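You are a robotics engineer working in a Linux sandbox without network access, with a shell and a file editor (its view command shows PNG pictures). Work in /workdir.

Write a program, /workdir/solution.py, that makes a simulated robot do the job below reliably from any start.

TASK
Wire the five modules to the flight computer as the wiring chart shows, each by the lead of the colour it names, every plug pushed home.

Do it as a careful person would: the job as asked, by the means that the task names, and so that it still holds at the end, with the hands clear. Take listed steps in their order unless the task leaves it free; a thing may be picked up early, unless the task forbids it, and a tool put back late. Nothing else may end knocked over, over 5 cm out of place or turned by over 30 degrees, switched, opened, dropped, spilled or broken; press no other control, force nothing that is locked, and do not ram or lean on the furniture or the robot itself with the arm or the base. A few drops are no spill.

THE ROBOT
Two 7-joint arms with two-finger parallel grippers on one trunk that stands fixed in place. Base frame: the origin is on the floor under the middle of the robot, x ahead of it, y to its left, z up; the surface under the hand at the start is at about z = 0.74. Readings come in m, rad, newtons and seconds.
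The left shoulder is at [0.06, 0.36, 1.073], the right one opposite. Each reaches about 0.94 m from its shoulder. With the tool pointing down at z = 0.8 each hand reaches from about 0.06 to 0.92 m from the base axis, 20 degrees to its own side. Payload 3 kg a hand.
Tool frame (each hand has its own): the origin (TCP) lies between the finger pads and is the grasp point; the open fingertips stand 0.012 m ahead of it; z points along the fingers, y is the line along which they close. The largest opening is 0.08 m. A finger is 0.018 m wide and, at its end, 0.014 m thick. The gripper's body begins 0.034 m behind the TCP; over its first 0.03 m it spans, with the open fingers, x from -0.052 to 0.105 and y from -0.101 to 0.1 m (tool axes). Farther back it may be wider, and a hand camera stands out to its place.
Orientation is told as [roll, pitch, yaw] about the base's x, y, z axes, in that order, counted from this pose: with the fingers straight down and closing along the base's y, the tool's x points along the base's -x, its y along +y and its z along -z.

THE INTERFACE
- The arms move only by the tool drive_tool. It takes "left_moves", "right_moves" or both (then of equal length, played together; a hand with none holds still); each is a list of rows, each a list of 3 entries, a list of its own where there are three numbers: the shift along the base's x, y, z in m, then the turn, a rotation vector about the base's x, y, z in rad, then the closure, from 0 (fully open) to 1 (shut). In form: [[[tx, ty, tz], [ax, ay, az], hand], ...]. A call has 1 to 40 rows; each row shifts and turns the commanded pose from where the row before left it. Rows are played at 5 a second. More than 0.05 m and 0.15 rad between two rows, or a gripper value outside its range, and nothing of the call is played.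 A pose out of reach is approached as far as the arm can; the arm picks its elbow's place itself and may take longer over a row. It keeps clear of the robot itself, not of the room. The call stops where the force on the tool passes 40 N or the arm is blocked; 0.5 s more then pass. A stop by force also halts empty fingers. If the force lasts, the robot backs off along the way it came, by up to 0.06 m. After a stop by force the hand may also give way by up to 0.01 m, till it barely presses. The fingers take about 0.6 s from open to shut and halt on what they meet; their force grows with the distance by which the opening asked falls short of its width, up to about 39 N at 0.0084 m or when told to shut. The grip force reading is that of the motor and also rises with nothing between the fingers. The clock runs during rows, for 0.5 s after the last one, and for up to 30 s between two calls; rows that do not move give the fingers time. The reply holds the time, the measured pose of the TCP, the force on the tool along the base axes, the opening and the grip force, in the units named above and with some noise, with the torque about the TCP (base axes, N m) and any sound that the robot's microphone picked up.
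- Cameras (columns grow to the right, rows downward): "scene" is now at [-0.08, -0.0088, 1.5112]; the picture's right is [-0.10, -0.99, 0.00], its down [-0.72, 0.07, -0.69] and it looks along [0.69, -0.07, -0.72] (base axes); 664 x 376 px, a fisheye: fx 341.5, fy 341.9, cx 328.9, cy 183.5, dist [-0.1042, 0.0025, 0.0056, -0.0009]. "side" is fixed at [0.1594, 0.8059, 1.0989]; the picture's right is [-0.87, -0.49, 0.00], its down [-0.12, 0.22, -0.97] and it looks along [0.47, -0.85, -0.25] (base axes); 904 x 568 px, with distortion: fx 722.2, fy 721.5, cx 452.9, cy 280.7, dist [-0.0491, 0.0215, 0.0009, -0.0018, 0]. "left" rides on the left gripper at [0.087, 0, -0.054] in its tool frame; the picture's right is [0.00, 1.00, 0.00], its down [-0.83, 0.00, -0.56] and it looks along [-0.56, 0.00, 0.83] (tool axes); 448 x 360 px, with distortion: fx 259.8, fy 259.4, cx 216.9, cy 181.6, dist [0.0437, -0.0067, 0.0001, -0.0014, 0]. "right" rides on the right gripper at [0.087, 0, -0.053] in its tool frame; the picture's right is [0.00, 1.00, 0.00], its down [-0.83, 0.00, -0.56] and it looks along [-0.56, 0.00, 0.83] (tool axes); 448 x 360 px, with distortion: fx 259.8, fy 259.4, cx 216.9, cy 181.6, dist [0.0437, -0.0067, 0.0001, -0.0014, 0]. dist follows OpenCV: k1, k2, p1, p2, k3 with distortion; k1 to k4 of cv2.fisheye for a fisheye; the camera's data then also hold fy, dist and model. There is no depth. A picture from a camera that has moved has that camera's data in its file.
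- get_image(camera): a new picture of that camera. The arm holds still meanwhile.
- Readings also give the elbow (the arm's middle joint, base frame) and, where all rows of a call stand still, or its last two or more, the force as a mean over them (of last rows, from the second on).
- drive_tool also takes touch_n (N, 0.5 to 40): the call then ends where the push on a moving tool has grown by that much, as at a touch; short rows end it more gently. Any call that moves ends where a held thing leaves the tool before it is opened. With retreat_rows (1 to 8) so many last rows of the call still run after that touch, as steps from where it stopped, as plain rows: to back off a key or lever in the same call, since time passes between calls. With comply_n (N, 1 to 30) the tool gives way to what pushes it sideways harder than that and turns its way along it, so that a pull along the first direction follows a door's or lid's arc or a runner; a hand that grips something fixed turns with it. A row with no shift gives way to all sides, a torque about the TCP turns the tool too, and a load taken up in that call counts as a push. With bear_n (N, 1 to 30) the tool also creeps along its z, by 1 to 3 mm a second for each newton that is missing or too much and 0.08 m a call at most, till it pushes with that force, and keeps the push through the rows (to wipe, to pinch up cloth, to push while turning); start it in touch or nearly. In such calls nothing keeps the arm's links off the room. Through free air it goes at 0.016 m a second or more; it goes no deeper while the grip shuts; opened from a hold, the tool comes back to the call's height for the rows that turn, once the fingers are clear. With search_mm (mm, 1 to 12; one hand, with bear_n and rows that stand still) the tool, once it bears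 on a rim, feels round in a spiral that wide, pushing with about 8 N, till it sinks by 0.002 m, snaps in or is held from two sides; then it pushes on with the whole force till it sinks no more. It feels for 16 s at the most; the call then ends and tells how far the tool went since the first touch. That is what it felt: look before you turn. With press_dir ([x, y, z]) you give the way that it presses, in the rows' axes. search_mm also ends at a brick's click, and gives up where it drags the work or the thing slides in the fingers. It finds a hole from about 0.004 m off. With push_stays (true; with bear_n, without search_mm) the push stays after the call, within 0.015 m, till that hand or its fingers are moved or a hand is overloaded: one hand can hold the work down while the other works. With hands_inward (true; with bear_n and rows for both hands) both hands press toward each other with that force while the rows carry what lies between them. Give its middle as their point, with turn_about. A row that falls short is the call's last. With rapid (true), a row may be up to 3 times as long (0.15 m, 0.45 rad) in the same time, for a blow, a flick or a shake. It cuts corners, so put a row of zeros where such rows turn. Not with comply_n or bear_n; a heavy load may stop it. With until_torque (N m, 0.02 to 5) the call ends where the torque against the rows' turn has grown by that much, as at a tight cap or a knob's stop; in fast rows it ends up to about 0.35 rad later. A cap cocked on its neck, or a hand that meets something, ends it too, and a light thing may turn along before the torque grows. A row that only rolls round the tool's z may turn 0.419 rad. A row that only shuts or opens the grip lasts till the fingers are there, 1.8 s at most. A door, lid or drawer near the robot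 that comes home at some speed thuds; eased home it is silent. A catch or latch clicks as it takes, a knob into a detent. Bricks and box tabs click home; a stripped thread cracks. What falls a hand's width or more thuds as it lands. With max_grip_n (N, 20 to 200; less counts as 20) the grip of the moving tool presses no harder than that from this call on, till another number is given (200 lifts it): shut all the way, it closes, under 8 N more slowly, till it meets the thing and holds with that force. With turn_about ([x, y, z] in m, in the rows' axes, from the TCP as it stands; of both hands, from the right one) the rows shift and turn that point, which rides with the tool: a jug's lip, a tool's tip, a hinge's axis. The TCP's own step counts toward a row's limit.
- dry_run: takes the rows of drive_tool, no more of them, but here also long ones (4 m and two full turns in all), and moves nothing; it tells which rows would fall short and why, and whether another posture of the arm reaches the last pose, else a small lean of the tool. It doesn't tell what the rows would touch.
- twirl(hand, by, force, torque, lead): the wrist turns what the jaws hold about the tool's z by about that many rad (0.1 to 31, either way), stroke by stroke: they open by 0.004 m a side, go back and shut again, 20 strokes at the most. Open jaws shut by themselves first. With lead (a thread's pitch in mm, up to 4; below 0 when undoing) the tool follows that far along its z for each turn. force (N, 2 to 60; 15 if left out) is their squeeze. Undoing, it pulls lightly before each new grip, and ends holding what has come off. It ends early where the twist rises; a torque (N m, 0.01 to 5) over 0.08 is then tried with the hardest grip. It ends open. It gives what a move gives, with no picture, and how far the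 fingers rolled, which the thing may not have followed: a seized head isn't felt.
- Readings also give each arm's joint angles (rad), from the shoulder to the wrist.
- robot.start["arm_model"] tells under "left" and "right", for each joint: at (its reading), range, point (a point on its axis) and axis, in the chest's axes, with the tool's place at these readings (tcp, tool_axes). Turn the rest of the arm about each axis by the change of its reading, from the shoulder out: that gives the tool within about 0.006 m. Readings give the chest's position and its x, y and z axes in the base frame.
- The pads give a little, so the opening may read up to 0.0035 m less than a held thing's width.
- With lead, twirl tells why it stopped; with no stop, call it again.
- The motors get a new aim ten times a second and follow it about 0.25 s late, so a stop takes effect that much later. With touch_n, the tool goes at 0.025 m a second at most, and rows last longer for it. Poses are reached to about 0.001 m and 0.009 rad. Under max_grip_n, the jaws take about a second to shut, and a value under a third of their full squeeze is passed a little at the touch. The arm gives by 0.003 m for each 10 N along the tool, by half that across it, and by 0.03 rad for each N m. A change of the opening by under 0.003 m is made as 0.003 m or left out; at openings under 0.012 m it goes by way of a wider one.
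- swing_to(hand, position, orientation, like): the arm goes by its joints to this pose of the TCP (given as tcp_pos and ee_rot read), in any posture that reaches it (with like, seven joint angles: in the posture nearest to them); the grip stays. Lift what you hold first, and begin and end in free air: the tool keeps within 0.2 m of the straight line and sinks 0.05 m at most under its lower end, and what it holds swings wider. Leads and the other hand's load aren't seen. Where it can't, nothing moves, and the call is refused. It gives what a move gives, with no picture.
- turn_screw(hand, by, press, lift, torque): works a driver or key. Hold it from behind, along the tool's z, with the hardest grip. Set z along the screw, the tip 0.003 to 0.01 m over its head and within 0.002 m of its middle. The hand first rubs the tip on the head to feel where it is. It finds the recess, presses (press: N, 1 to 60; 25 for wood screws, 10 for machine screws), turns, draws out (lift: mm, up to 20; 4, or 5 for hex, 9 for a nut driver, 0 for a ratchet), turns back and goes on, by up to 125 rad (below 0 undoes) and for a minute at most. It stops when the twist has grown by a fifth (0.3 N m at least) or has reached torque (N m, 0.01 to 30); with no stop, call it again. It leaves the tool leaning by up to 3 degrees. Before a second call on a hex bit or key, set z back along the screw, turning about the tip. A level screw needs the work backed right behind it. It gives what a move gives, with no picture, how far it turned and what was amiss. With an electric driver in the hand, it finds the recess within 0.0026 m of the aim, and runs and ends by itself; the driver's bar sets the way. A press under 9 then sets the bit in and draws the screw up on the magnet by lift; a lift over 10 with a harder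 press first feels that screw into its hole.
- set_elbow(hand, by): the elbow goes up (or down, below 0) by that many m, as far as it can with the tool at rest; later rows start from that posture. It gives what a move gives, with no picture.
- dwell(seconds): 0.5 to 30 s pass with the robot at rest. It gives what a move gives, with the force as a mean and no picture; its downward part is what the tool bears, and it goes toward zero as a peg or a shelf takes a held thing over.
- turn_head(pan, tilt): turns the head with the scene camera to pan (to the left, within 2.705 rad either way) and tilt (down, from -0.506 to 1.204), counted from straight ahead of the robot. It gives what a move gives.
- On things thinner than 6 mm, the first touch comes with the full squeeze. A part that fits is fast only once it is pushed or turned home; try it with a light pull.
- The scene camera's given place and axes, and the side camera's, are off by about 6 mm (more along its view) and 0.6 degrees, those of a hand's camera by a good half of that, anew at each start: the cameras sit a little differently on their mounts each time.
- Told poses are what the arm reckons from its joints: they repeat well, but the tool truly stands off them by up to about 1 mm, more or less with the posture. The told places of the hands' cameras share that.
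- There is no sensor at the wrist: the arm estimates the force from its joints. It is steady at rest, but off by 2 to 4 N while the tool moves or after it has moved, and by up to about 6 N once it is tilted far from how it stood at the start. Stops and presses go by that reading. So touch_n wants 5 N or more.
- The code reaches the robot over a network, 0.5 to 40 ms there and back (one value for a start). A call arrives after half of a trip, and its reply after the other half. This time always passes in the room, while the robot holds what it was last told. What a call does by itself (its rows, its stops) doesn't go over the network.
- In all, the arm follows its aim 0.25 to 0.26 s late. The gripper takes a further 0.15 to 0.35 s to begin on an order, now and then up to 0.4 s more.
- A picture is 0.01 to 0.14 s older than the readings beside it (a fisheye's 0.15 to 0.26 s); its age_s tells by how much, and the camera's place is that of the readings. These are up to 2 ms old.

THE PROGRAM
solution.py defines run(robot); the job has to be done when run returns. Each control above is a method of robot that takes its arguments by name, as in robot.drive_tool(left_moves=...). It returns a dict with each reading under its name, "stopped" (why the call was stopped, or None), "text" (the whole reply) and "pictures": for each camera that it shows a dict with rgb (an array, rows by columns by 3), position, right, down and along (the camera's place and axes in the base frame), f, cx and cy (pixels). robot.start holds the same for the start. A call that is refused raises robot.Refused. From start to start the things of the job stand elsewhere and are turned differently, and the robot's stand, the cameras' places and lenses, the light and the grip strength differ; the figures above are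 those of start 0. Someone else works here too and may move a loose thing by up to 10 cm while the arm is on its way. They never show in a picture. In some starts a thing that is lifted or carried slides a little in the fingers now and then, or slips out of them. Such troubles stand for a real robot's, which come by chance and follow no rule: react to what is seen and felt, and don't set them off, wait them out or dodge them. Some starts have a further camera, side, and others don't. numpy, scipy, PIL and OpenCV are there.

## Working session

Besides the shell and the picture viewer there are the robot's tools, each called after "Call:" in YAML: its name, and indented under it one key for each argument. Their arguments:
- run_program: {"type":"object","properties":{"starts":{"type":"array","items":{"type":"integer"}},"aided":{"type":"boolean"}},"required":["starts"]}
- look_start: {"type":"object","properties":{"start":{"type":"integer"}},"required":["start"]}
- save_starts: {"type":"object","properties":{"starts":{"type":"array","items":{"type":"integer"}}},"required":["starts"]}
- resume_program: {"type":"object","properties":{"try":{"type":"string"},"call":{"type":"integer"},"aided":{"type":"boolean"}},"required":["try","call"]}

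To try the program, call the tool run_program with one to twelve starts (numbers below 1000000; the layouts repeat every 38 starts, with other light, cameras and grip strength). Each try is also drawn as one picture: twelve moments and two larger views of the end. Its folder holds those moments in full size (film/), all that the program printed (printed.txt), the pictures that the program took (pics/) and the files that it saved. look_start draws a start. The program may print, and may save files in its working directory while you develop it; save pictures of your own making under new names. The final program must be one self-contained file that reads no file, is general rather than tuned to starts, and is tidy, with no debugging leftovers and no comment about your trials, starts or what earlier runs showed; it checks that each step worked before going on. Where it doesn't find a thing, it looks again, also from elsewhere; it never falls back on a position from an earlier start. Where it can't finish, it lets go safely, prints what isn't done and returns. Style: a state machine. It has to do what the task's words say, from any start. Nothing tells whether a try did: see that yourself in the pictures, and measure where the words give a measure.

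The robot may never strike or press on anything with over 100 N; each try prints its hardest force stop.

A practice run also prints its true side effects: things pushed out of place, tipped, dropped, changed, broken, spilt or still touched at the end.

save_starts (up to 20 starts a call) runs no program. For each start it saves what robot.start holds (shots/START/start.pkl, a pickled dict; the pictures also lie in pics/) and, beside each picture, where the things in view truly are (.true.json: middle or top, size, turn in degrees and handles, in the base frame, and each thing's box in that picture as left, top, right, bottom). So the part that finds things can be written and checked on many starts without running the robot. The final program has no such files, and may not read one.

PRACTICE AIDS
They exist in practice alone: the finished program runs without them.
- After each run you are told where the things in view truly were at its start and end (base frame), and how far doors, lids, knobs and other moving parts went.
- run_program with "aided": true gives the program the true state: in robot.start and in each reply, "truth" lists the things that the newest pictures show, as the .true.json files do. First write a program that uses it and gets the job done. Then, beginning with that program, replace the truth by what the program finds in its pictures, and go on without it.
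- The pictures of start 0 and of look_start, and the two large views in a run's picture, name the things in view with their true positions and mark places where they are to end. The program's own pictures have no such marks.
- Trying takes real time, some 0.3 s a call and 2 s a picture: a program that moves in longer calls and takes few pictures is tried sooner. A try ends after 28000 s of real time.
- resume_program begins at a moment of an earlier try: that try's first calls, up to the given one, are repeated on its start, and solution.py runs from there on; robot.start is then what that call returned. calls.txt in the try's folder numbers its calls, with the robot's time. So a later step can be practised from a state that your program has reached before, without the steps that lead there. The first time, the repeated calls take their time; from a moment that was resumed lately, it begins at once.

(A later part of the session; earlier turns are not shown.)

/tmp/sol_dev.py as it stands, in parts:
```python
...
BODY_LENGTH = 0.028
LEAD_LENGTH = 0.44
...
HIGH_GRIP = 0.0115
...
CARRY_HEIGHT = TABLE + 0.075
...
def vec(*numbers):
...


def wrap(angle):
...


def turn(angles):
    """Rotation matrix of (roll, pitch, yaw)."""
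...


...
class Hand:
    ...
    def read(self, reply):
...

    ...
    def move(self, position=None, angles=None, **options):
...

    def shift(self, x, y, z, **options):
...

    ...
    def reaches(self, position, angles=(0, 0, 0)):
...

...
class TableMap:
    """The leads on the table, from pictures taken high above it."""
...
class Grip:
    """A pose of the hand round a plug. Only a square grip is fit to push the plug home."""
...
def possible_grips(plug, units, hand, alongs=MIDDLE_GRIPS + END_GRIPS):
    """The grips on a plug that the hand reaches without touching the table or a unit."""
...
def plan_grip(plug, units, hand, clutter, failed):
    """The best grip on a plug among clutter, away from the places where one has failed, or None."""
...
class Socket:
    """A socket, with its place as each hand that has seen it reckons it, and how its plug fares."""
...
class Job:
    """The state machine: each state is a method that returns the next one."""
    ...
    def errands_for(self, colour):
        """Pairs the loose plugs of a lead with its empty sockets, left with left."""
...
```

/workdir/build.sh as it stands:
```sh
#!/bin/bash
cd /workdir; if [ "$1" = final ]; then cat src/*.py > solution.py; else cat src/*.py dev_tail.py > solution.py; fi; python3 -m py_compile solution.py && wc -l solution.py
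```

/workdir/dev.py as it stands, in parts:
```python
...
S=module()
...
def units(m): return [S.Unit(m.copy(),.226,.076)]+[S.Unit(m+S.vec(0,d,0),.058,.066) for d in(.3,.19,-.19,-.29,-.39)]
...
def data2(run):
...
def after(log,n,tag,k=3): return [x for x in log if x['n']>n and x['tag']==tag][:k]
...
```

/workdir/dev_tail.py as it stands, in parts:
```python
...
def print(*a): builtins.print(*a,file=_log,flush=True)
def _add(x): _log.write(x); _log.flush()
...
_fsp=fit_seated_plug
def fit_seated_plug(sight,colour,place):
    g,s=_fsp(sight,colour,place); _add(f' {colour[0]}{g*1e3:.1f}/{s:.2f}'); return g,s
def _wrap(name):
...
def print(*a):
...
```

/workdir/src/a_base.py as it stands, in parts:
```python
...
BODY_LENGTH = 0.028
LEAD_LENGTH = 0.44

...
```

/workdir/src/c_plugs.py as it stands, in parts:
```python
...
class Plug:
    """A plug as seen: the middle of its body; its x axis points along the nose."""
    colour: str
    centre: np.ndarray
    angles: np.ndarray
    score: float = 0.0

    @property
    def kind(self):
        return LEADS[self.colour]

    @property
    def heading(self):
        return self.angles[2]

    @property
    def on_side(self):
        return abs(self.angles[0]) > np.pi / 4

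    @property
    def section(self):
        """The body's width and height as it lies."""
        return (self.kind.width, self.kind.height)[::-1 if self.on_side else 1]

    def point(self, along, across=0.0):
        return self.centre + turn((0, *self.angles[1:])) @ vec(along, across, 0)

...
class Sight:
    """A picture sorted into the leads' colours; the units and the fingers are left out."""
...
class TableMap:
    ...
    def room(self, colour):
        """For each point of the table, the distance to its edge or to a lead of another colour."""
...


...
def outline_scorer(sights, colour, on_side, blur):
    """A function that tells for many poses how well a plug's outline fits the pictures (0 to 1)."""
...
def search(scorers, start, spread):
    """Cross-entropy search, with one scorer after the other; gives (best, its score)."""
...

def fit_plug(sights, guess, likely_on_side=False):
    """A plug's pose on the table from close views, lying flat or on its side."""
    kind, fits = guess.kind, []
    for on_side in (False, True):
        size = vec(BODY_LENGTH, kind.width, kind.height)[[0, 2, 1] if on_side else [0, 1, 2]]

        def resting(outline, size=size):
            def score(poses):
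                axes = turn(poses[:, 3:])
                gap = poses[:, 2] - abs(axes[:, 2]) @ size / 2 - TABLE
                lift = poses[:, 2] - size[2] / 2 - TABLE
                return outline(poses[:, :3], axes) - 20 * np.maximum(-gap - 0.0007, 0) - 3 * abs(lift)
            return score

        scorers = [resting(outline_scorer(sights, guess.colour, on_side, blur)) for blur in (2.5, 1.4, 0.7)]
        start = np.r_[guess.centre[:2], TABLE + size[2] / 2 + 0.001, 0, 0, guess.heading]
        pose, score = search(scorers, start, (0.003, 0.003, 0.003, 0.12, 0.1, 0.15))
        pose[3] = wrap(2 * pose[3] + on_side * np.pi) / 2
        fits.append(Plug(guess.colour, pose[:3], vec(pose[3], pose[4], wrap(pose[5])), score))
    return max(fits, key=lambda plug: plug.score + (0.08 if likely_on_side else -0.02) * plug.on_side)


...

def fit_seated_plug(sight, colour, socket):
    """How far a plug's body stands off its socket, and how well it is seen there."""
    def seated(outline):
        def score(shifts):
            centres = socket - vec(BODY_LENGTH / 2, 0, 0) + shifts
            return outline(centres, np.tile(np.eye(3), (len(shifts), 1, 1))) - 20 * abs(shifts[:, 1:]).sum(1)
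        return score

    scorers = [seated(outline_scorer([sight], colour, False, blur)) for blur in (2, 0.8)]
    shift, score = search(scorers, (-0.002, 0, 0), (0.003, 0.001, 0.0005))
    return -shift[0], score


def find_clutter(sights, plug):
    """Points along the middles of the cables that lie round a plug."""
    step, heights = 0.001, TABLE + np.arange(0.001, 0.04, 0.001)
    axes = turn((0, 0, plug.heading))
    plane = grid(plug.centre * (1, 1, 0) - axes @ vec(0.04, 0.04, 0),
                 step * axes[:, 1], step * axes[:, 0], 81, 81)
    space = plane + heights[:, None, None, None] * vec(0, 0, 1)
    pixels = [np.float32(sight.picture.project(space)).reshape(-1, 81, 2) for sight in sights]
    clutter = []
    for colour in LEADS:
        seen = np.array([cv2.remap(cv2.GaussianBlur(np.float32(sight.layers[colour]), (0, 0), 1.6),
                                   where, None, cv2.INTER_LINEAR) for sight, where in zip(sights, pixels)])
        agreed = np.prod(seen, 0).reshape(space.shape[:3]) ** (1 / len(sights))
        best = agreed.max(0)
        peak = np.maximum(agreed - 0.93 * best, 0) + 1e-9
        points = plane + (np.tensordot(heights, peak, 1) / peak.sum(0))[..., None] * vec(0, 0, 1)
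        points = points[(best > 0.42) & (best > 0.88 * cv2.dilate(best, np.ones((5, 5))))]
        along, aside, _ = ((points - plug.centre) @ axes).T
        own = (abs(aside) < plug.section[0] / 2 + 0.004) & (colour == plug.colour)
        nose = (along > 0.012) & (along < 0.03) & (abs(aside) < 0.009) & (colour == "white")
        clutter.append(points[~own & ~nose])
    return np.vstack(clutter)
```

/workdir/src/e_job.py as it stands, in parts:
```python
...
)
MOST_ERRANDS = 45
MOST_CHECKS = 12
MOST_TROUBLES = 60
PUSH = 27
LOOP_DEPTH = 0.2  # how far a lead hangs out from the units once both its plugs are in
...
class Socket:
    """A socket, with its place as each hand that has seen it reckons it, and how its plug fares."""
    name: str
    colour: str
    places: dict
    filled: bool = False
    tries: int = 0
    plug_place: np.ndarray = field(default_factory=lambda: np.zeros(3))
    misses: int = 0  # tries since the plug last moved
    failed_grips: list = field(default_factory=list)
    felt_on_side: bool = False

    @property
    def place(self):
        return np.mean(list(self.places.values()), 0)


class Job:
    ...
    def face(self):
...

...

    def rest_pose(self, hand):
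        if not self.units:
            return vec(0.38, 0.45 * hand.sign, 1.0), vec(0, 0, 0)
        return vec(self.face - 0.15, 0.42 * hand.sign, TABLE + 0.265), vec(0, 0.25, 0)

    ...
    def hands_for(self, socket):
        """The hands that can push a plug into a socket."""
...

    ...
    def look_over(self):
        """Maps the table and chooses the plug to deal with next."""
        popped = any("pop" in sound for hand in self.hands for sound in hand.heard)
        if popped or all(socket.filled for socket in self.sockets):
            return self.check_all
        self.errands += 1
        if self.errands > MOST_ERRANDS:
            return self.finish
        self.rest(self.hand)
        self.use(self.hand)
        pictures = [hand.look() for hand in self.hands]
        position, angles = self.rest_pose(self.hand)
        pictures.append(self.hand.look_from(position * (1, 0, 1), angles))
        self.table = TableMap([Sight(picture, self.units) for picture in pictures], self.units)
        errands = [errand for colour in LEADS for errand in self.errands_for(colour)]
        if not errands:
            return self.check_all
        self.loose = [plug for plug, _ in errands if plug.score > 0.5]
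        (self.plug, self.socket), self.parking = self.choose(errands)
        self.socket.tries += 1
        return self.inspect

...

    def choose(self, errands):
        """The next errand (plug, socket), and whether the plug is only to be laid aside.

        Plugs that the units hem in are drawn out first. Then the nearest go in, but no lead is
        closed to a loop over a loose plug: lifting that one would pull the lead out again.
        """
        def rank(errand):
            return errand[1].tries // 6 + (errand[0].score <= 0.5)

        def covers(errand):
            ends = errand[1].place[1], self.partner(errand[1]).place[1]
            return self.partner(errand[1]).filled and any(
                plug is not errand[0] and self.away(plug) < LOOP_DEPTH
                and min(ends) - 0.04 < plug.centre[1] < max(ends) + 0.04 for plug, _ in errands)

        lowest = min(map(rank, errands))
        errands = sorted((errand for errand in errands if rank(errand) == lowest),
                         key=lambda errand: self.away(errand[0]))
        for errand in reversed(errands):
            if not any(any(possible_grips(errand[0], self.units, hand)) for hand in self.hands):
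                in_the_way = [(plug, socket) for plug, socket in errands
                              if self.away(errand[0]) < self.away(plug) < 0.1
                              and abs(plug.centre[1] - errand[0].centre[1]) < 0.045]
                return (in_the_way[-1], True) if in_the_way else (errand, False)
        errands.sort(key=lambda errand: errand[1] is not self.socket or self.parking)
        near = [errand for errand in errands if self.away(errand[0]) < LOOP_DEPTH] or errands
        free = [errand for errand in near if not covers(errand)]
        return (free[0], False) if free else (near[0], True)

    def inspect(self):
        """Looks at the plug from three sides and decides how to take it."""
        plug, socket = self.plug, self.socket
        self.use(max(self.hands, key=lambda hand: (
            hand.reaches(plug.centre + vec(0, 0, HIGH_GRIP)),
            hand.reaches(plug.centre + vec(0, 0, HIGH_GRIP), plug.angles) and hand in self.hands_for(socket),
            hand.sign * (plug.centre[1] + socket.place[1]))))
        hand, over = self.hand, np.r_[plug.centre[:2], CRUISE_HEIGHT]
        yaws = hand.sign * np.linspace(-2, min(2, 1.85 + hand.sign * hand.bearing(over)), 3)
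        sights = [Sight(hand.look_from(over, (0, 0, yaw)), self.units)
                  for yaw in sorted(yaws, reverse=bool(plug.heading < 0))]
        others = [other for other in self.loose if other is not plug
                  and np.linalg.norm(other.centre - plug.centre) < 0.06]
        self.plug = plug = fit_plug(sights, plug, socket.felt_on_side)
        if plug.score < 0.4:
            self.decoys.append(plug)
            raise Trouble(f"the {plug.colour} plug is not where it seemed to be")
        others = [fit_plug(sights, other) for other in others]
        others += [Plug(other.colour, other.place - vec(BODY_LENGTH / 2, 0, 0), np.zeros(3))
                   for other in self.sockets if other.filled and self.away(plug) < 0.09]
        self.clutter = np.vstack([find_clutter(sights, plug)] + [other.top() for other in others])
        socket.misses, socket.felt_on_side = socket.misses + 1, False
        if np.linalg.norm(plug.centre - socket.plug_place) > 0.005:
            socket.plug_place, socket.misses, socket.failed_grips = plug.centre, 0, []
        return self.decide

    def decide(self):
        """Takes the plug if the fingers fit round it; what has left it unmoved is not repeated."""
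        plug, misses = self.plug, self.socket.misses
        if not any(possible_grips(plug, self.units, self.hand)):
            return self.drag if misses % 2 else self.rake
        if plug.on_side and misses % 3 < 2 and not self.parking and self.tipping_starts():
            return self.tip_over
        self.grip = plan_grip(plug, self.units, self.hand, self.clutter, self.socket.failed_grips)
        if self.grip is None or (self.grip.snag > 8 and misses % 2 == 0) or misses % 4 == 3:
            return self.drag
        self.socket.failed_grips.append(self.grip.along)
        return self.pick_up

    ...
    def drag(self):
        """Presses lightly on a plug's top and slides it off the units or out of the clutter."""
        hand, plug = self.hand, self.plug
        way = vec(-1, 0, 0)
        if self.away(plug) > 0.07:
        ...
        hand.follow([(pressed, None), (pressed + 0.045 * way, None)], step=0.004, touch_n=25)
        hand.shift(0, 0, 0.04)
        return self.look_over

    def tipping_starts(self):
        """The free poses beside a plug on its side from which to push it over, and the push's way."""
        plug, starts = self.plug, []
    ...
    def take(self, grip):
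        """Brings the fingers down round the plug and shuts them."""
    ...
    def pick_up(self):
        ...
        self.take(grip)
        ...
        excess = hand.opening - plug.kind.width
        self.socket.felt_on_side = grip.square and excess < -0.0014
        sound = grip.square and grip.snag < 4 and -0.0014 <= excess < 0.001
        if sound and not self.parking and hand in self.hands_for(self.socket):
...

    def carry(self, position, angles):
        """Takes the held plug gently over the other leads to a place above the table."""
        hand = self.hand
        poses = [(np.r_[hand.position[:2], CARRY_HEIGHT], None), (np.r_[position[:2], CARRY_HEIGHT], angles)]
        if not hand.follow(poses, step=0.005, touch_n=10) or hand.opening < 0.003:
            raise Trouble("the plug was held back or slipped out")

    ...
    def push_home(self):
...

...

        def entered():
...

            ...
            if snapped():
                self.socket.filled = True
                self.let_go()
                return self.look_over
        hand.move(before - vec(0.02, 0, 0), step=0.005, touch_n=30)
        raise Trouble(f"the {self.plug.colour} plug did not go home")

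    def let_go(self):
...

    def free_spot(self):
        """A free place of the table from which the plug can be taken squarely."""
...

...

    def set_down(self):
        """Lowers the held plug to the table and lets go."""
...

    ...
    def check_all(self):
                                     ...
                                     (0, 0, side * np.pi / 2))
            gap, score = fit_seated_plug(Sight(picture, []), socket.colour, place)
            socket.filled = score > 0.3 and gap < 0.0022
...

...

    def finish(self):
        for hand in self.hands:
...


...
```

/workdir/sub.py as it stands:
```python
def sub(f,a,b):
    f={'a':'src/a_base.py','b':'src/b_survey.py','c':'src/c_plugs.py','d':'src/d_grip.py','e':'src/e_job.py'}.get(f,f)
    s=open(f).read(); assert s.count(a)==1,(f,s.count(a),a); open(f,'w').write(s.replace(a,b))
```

```bash
cd /workdir; cp -r src src_v2; python3 - <<'E'
from sub import sub
# ---- plugs
sub('c','''        """The body's width and height as it lies."""
        return (self.kind.width, self.kind.height)[::-1 if self.on_side else 1]
''','''        """The body's width and height as it lies."""
        roll = self.angles[0] if self.askew else self.on_side * np.pi / 2
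        return abs(turn((roll, 0, 0)))[1:, 1:] @ (self.kind.width, self.kind.height)
''')
sub('c','''    @property
    def section(self):''','''    @property
    def askew(self):
        """Whether it stands on an edge, neither flat nor on its side."""
        return abs(np.sin(2 * self.angles[0])) > 0.4

    @property
    def section(self):''')
sub('c','''def fit_plug(sights, guess, likely_on_side=False):
    """A plug's pose on the table from close views, lying flat or on its side."""
    kind, fits = guess.kind, []
    for on_side in (False, True):''','''def fit_plug(sights, guess, doubts=0):
    """A plug's pose from close views. The more doubts that it lies flat, the likelier its side."""
    kind, fits = guess.kind, []
    for on_side in (False, True)[:1 + (kind.width > kind.height)]:''')
sub('c','''    return max(fits, key=lambda plug: plug.score + (0.08 if likely_on_side else -0.02) * plug.on_side)''',
'''    bonus = 0.05 * min(doubts - 1, 2) if kind.width - kind.height < 0.002 else 0.04 * min(doubts, 2) - 0.02
    return max(fits, key=lambda plug: plug.score + bonus * plug.on_side)''')
s=open('src/c_plugs.py').read(); a=s.index('def fit_seated_plug'); b=s.index('def find_clutter')
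open('src/c_plugs.py','w').write(s[:a]+'''def fit_seated_plug(sight, colour, socket):
    """The plug in a socket, and how far its body stands off the socket."""
    def placed(poses):
        axes = turn(poses[:, 3:] * (0, 0, 1))
        return socket + poses[:, :3] * (0, 1, 1) - axes[:, :, 0] * (BODY_LENGTH / 2 + poses[:, :1]), axes

    def seated(outline):
        return lambda poses: outline(*placed(poses)) - abs(poses[:, 1:]) @ (20, 20, 0.1)

    scorers = [seated(outline_scorer([sight], colour, False, blur)) for blur in (2.5, 1.4, 0.8)]
    pose, score = search(scorers, (0.002, 0, 0, 0), (0.003, 0.001, 0.0005, 0.2))
    return Plug(colour, placed(pose[None])[0][0], vec(0, 0, pose[3]), score), pose[0]


'''+s[b:])
# ---- job
sub('e','''MOST_ERRANDS = 45
MOST_CHECKS = 12
''','''MOST_ERRANDS = 70
MOST_CHECKS = 20
''')
sub('e','''    felt_on_side: bool = False
''','''    doubts: int = 0  # signs that the plug does not lie flat
    rolls: int = 0  # times that the plug was found on its side
    pushes: int = 0  # times that the seated plug was pushed again
''')
sub('e','''    def rest_pose(self, hand):''','''    def hinders(self, points, socket):
        """Whether plugs at these points would get under the lead that goes into a socket."""
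        away, y = self.face - points[..., 0], points[..., 1]
        low, high = sorted((socket.place[1], self.partner(socket).place[1]))
        in_loop = self.partner(socket).filled & (away < LOOP_DEPTH) & (low - 0.03 < y) & (y < high + 0.03)
        return in_loop | (away < 0.115) & (abs(y - socket.place[1]) < 0.06)

    def rest_pose(self, hand):''')
sub('e','''        if popped or all(socket.filled for socket in self.sockets):
            return self.check_all
        self.errands += 1
        if self.errands > MOST_ERRANDS:
            return self.finish
''','''        if popped or self.errands >= MOST_ERRANDS or all(socket.filled for socket in self.sockets):
            return self.check_all
        self.errands += 1
''')
s=open('src/e_job.py').read(); a=s.index('    def choose(self'); b=s.index('    def inspect(self')
open('src/e_job.py','w').write(s[:a]+'''    def choose(self, errands):
        """The next errand (plug, socket), and whether the plug is only to be laid aside.

        Plugs that the units hem in are drawn out first. Then the computer is wired, nearest plug
        first, and then the modules, from the middle outward. No lead is laid over a loose plug:
        taking that one would pull the lead out again.
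        """
        def rank(errand):
            return errand[1].tries // 8 + (errand[0].score <= 0.5)

        def order(errand):
            plug, socket = errand
            aside = abs(socket.place[1] - self.units[0].face[1])
            return (self.parking or socket is not self.socket,
                    1 + aside if aside > self.units[0].width / 2 else self.away(plug))

        def blockers(errand):
            return [other for other in errands
                    if other is not errand and self.hinders(other[0].centre, errand[1])]

        lowest = min(map(rank, errands))
        errands = sorted((errand for errand in errands if rank(errand) == lowest),
                         key=lambda errand: self.away(errand[0]))
        for errand in reversed(errands):
            if not any(any(possible_grips(errand[0], self.units, hand)) for hand in self.hands):
                in_the_way = [(plug, socket) for plug, socket in errands
                              if self.away(errand[0]) < self.away(plug) < 0.1
                              and abs(plug.centre[1] - errand[0].centre[1]) < 0.045]
                return (in_the_way[-1], True) if in_the_way else (errand, bool(blockers(errand)))
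        errand = min(errands, key=order)
        errand = min(blockers(errand), key=order, default=errand)
        return errand, bool(blockers(errand))

'''+s[b:])
sub('e','fit_plug(sights, plug, socket.felt_on_side)','fit_plug(sights, plug, socket.doubts)')
sub('e','''        socket.misses, socket.felt_on_side = socket.misses + 1, False
''','''        socket.misses += 1
''')
sub('e','''        plug, misses = self.plug, self.socket.misses
''','''        plug, socket, misses = self.plug, self.socket, self.socket.misses
''')
sub('e','''        if plug.on_side and misses % 3 < 2 and not self.parking and self.tipping_starts():
            return self.tip_over
        self.grip = plan_grip(plug, self.units, self.hand, self.clutter, self.socket.failed_grips)
        if self.grip is None or (self.grip.snag > 8 and misses % 2 == 0) or misses % 4 == 3:
            return self.drag
        self.socket.failed_grips.append(self.grip.along)
''','''        if plug.on_side and not self.parking:
            socket.rolls += 1
            if socket.rolls % 3 != plug.askew and self.tipping_starts():
                return self.tip_over
        self.grip = plan_grip(plug, self.units, self.hand, self.clutter, socket.failed_grips)
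        if self.grip is None or self.grip.snag > (50 if misses % 2 else 8) or misses % 4 == 3:
            return self.drag
        socket.failed_grips.append(self.grip.along)
''')
sub('e','''        hand.shift(0, 0, 0.04)
        return self.look_over

    # -------- states: moving a plug''','''        hand.shift(0, 0, 0.04)
        self.socket.doubts = 0
        return self.look_over

    # -------- states: moving a plug''')
sub('e','''        self.socket.felt_on_side = grip.square and excess < -0.0014
''','''        self.socket.doubts += int(grip.square and excess < -0.0014)
''')
sub('e','''        poses = [(np.r_[hand.position[:2], CARRY_HEIGHT], None), (np.r_[position[:2], CARRY_HEIGHT], angles)]
''','''        first, last = np.r_[hand.position[:2], CARRY_HEIGHT], np.r_[position[:2], CARRY_HEIGHT]
        poses = [(first, None), ((first + last) / 2, angles), (last, None)]
''')
sub('e','''                self.socket.filled = True
''','''                self.socket.filled, self.socket.pushes = True, 0
''')
sub('e','''        hand.move(before - vec(0.02, 0, 0), step=0.005, touch_n=30)
''','''        self.socket.doubts += int(entered() < 0.002)
        hand.move(before - vec(0.02, 0, 0), step=0.005, touch_n=30)
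''')
s=open('src/e_job.py').read(); a=s.index('    def free_spot(self'); b=s.index('    def set_down(self')
open('src/e_job.py','w').write(s[:a]+'''    def anchor(self):
        """Where the held plug's lead comes from, and how far it reaches when laid out without slack."""
        partner = self.partner(self.socket)
        if partner.filled:
            return partner.place - vec(0.06, 0, 0), LEAD_LENGTH - 0.12
        ends = [plug.centre for plug in self.loose if plug.colour == self.plug.colour
                and np.linalg.norm(plug.centre - self.plug.centre) > 0.02]
        return (ends + [self.plug.point(0.04 - LEAD_LENGTH)])[0], LEAD_LENGTH - 0.04

    def free_spot(self):
        """A free place of the table, with the lead drawn out, where the plug can be taken squarely."""
        hand, socket, (anchor, reach) = self.hand, self.socket, self.anchor()
        points = self.table.points[::4, ::4].reshape(-1, 3)
        away, ys = self.face - points[:, 0], [unit.face[1] for unit in self.units]
        beyond = np.linalg.norm(points[:, :2] - anchor[:2], axis=1) - reach
        cost = abs(away - 0.14) + 0.3 * abs(points[:, 1] - socket.place[1]) + 1.5 * abs(beyond)
        cost -= 6 * np.minimum(self.table.room(socket.colour)[::4, ::4].ravel(), 0.028)
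        cost += (away < 0.125) | (away > 0.275) | (points[:, 1] < min(ys) - 0.1) | (points[:, 1] > max(ys) + 0.1)
        cost += (points[:, 1] - anchor[1]) * (socket.place[1] - self.partner(socket).place[1]) < 0
        cost += self.partner(socket).filled & (beyond > 0.025)
        for other in self.sockets:
            if not other.filled and other is not socket and self.parking:
                cost += 0.5 * self.hinders(points + vec(0.015, 0, 0), other)
        for plug in self.loose:
            if np.linalg.norm(plug.centre - self.plug.centre) > 0.012:
                cost += 0.3 * (np.linalg.norm(points - plug.centre, axis=1) < 0.055)
        takers = self.hands_for(socket)
        return next(point for point in points[np.argsort(cost)] if hand.reaches(point + vec(0.025, 0, 0))
                    and any(taker.reaches(point + vec(0.025, 0, 0)) for taker in takers))

    def put_down(self):
        """Takes the held plug to a free place, its lead trailing: a lead that is pushed rears up."""
        self.way_out = self.set_down
        spot, grip = self.free_spot(), self.grip
        x, y, _ = spot - self.anchor()[0]
        swing = wrap(np.clip(np.arctan2(y, x), -1.6, 1.6) - self.plug.heading)
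        for share in np.linspace(1, 0, 8):
            angles = vec(0, grip.tilt, grip.angles[2] + share * swing)
            if self.hand.reaches(spot - turn(angles) @ grip.offset, angles):
                break
        self.carry(spot - turn(angles) @ grip.offset, angles)
        return self.set_down

'''+s[b:])
sub('a','LEAD_LENGTH = 0.44','LEAD_LENGTH = 0.49  # between the middles of its plugs')
s=open('src/e_job.py').read(); a=s.index('            gap, score = fit_seated_plug'); b=s.index('    def finish(self')
open('src/e_job.py','w').write(s[:a]+'''            plug, gap = fit_seated_plug(Sight(picture, []), socket.colour, place)
            least_score, widest_gap = (0.3, 0.0022) if socket.pushes else (0.45, 0.0015)
            socket.filled = plug.score > least_score and gap < widest_gap
            if plug.score > 0.3 and not socket.filled and self.checks < MOST_CHECKS:
                self.plug, self.socket = plug, socket
                return self.push_again
        spent = self.checks >= MOST_CHECKS or self.errands >= MOST_ERRANDS
        return self.finish if spent or all(socket.filled for socket in self.sockets) else self.look_over

    def push_again(self):
        """Takes a plug that sits in its socket but is not home and pushes it; failing that, draws it out."""
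        hand, plug, offset = self.hand, self.plug, vec(0.0015, 0, -HIGH_GRIP)
        self.grip = Grip(plug.centre - turn(plug.angles) @ offset, plug.angles, plug.kind.width + 0.01, offset)
        self.take(self.grip)
        self.socket.pushes += 1
        in_line = np.r_[plug.centre[0], self.socket.places[hand.side][1:]] - offset
        hand.move(in_line, (0, 0, 0), step=0.002, touch_n=15)
        if self.socket.pushes > 2:
            self.socket.pushes, self.parking = 0, False
            hand.shift(-0.03, 0, 0, step=0.005, touch_n=30)
            return self.put_down
        hand.shift(0.015, 0, 0, step=0.002, touch_n=PUSH)
        self.let_go()
        return self.check_all

'''+s[b:])
s=open('dev_tail.py').read()
s=s.replace("g,s=_fsp(sight,colour,place); _add(f' {colour[0]}{g*1e3:.1f}/{s:.2f}'); return g,s","p,g=_fsp(sight,colour,place); _add(f' {colour[0]}'+('-' if p.score<.25 else '+' if p.score>.45 and g<.0012 else f'{g*1e3:.1f}/{p.score:.2f}')); return p,g")
open('dev_tail.py','w').write(s)
E
./build.sh; python3 - <<E
from dev import *
R=[]
for s in [1,4,13,15,16,17,19,20,26,37]:
    info,log=data2(f'025_start{s}'); U=info['U']
    for x in log:
        if x['tag']!='check_all': continue
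        yaw=x['ang'][2]; y=x['pos'][1]-.05*np.sign(yaw)
        col,pl=min(info['sockets'],key=lambda k:abs(list(k[1].values())[0][1]-y)); pl=pl[x['side']]
        p,g=S.fit_seated_plug(S.Sight(x['p'],[]),col,pl); sc=p.score
        t=[t for t in x['truth'] if t['name']==col+' plug' and np.linalg.norm(np.array(t['centre'])-pl+(.014,0,0))<.015]
        tg=None
        if t: tg=(round(U[0].face[0]*200)/200-t[0]['centre'][0]-dict(blue=.013,red=.014).get(col,.015))*1e3
        mod=abs(pl[1]-U[0].face[1])>.12
        R.append((s,x['n'],col,mod,g*1e3,sc,tg))
        if (tg is None and sc>.24) or (tg is not None and (sc<.47 or abs(g*1e3-tg)>1.3)):
            print(s,x['n'],col,mod,round(g*1e3,1),round(sc,2),tg and round(tg,1),np.degrees(p.heading).round())
for c in S.LEADS:
  for m in (0,1):
    a=np.array([(r[4]-r[6],r[5]) for r in R if r[2]==c and r[3]==m and r[6] is not None]); print(c,m,len(a),a[:,0].mean().round(1),a[:,0].std().round(1),a[:,1].min().round(2),end=' | ')
E
```

```text
1414 solution.py
15 511 green False 0.4 0.56 -1.0 -0.0
17 445 white False 20.3 0.59 None 8.0
17 447 yellow False -0.8 0.46 0.0 1.0
20 498 green True 5.5 0.65 3.0 25.0
20 546 green True -1.6 0.44 0.0 0.0
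20 675 green True 6.8 0.49 5.0 3.0
20 703 green True 0.4 0.37 0.0 3.0
white 0 13 0.7 0.4 0.68 | white 1 12 -0.0 0.5 0.62 | green 0 8 0.3 0.6 0.52 | green 1 12 0.2 1.1 0.37 | yellow 0 16 0.1 0.4 0.46 | yellow 1 14 0.1 0.5 0.49 | blue 0 13 0.0 0.5 0.54 | blue 1 17 0.4 0.4 0.52 | red 0 11 -0.3 0.3 0.54 | red 1 16 -0.6 0.4 0.56 | 
```

```bash
cd /workdir; python3 - <<'E'
from sub import sub
sub('e','if plug.score > 0.3 and not socket.filled and self.checks < MOST_CHECKS:','if plug.score > 0.3 and gap < plug.kind.nose[0] and not socket.filled and self.checks < MOST_CHECKS:')
E
./build.sh; python3 - <<E
from dev import *
# offline exercise of choose / free_spot on stored maps
class R:
    start={f'{s}_{k}':v for s in('left','right') for k,v in (('tcp_pos',[.5,0,1]),('ee_rot',[0,0,0]),('joint angles',[0]*7),('opening',.08))}; start['text']=''
for s,ns in ((17,(80,126,203,808)),(1,(112,133,384,984)),(20,(80,427))):
  info,log=data2(f'025_start{s}')
  for n in ns:
    j=S.Job(R); j.units=info['U']; j.sockets=[S.Socket('x',c,p) for c,p in info['sockets']]
    xs=after(log,n,'look_over')
    for k in j.sockets:
        k.filled=any(t['name']==k.colour+' plug' and np.linalg.norm(np.array(t['centre'])-k.place+(.014,0,0))<.006 for x in xs for t in x['truth'])
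    j.table=S.TableMap([S.Sight(x['p'],j.units) for x in xs],j.units)
    E=[e for c in S.LEADS for e in j.errands_for(c)]; j.loose=[p for p,_ in E]
    (j.plug,j.socket),j.parking=j.choose(E); j.hand=j.hands_for(j.socket)[0]
    sp=j.free_spot(); a=j.anchor()[0]; f=j.units[0].face
    print(s,n,j.plug.colour,round((j.socket.place[1]-f[1])*1e3),j.parking,((j.plug.centre-f)[:2]*1e3).round(),'->',((sp-f)[:2]*1e3).round(),np.degrees(np.arctan2(*(sp-a)[1::-1])).round(),np.linalg.norm((sp-a)[:2]).round(3))
E
```

```text
1414 solution.py
17 80 blue 0 False [-45.  53.] -> [-168.   -2.] 109.0 0.448
17 126 white 44 True [ -60. -125.] -> [-252.  -68.] -109.0 0.451
17 203 white 44 True [ -60. -125.] -> [-258.  -62.] -110.0 0.448
17 808 white 44 False [-135.   -2.] -> [-144.  -50.] -103.0 0.361
1 112 blue 0 False [-64.  37.] -> [-150.   10.] 100.0 0.46
1 133 blue 0 False [-64.  37.] -> [-144.    4.] 100.0 0.453
1 384 red -88 True [-174.   22.] -> [-216.  -86.] 117.0 0.342
1 984 white 44 False [-171.   30.] -> [-174.  -50.] -108.0 0.368
20 80 yellow -190 False [ -49. -285.] -> [-168. -254.] -93.0 0.422
20 427 green -44 False [-231. -138.] -> [-144. -188.] -103.0 0.387
```

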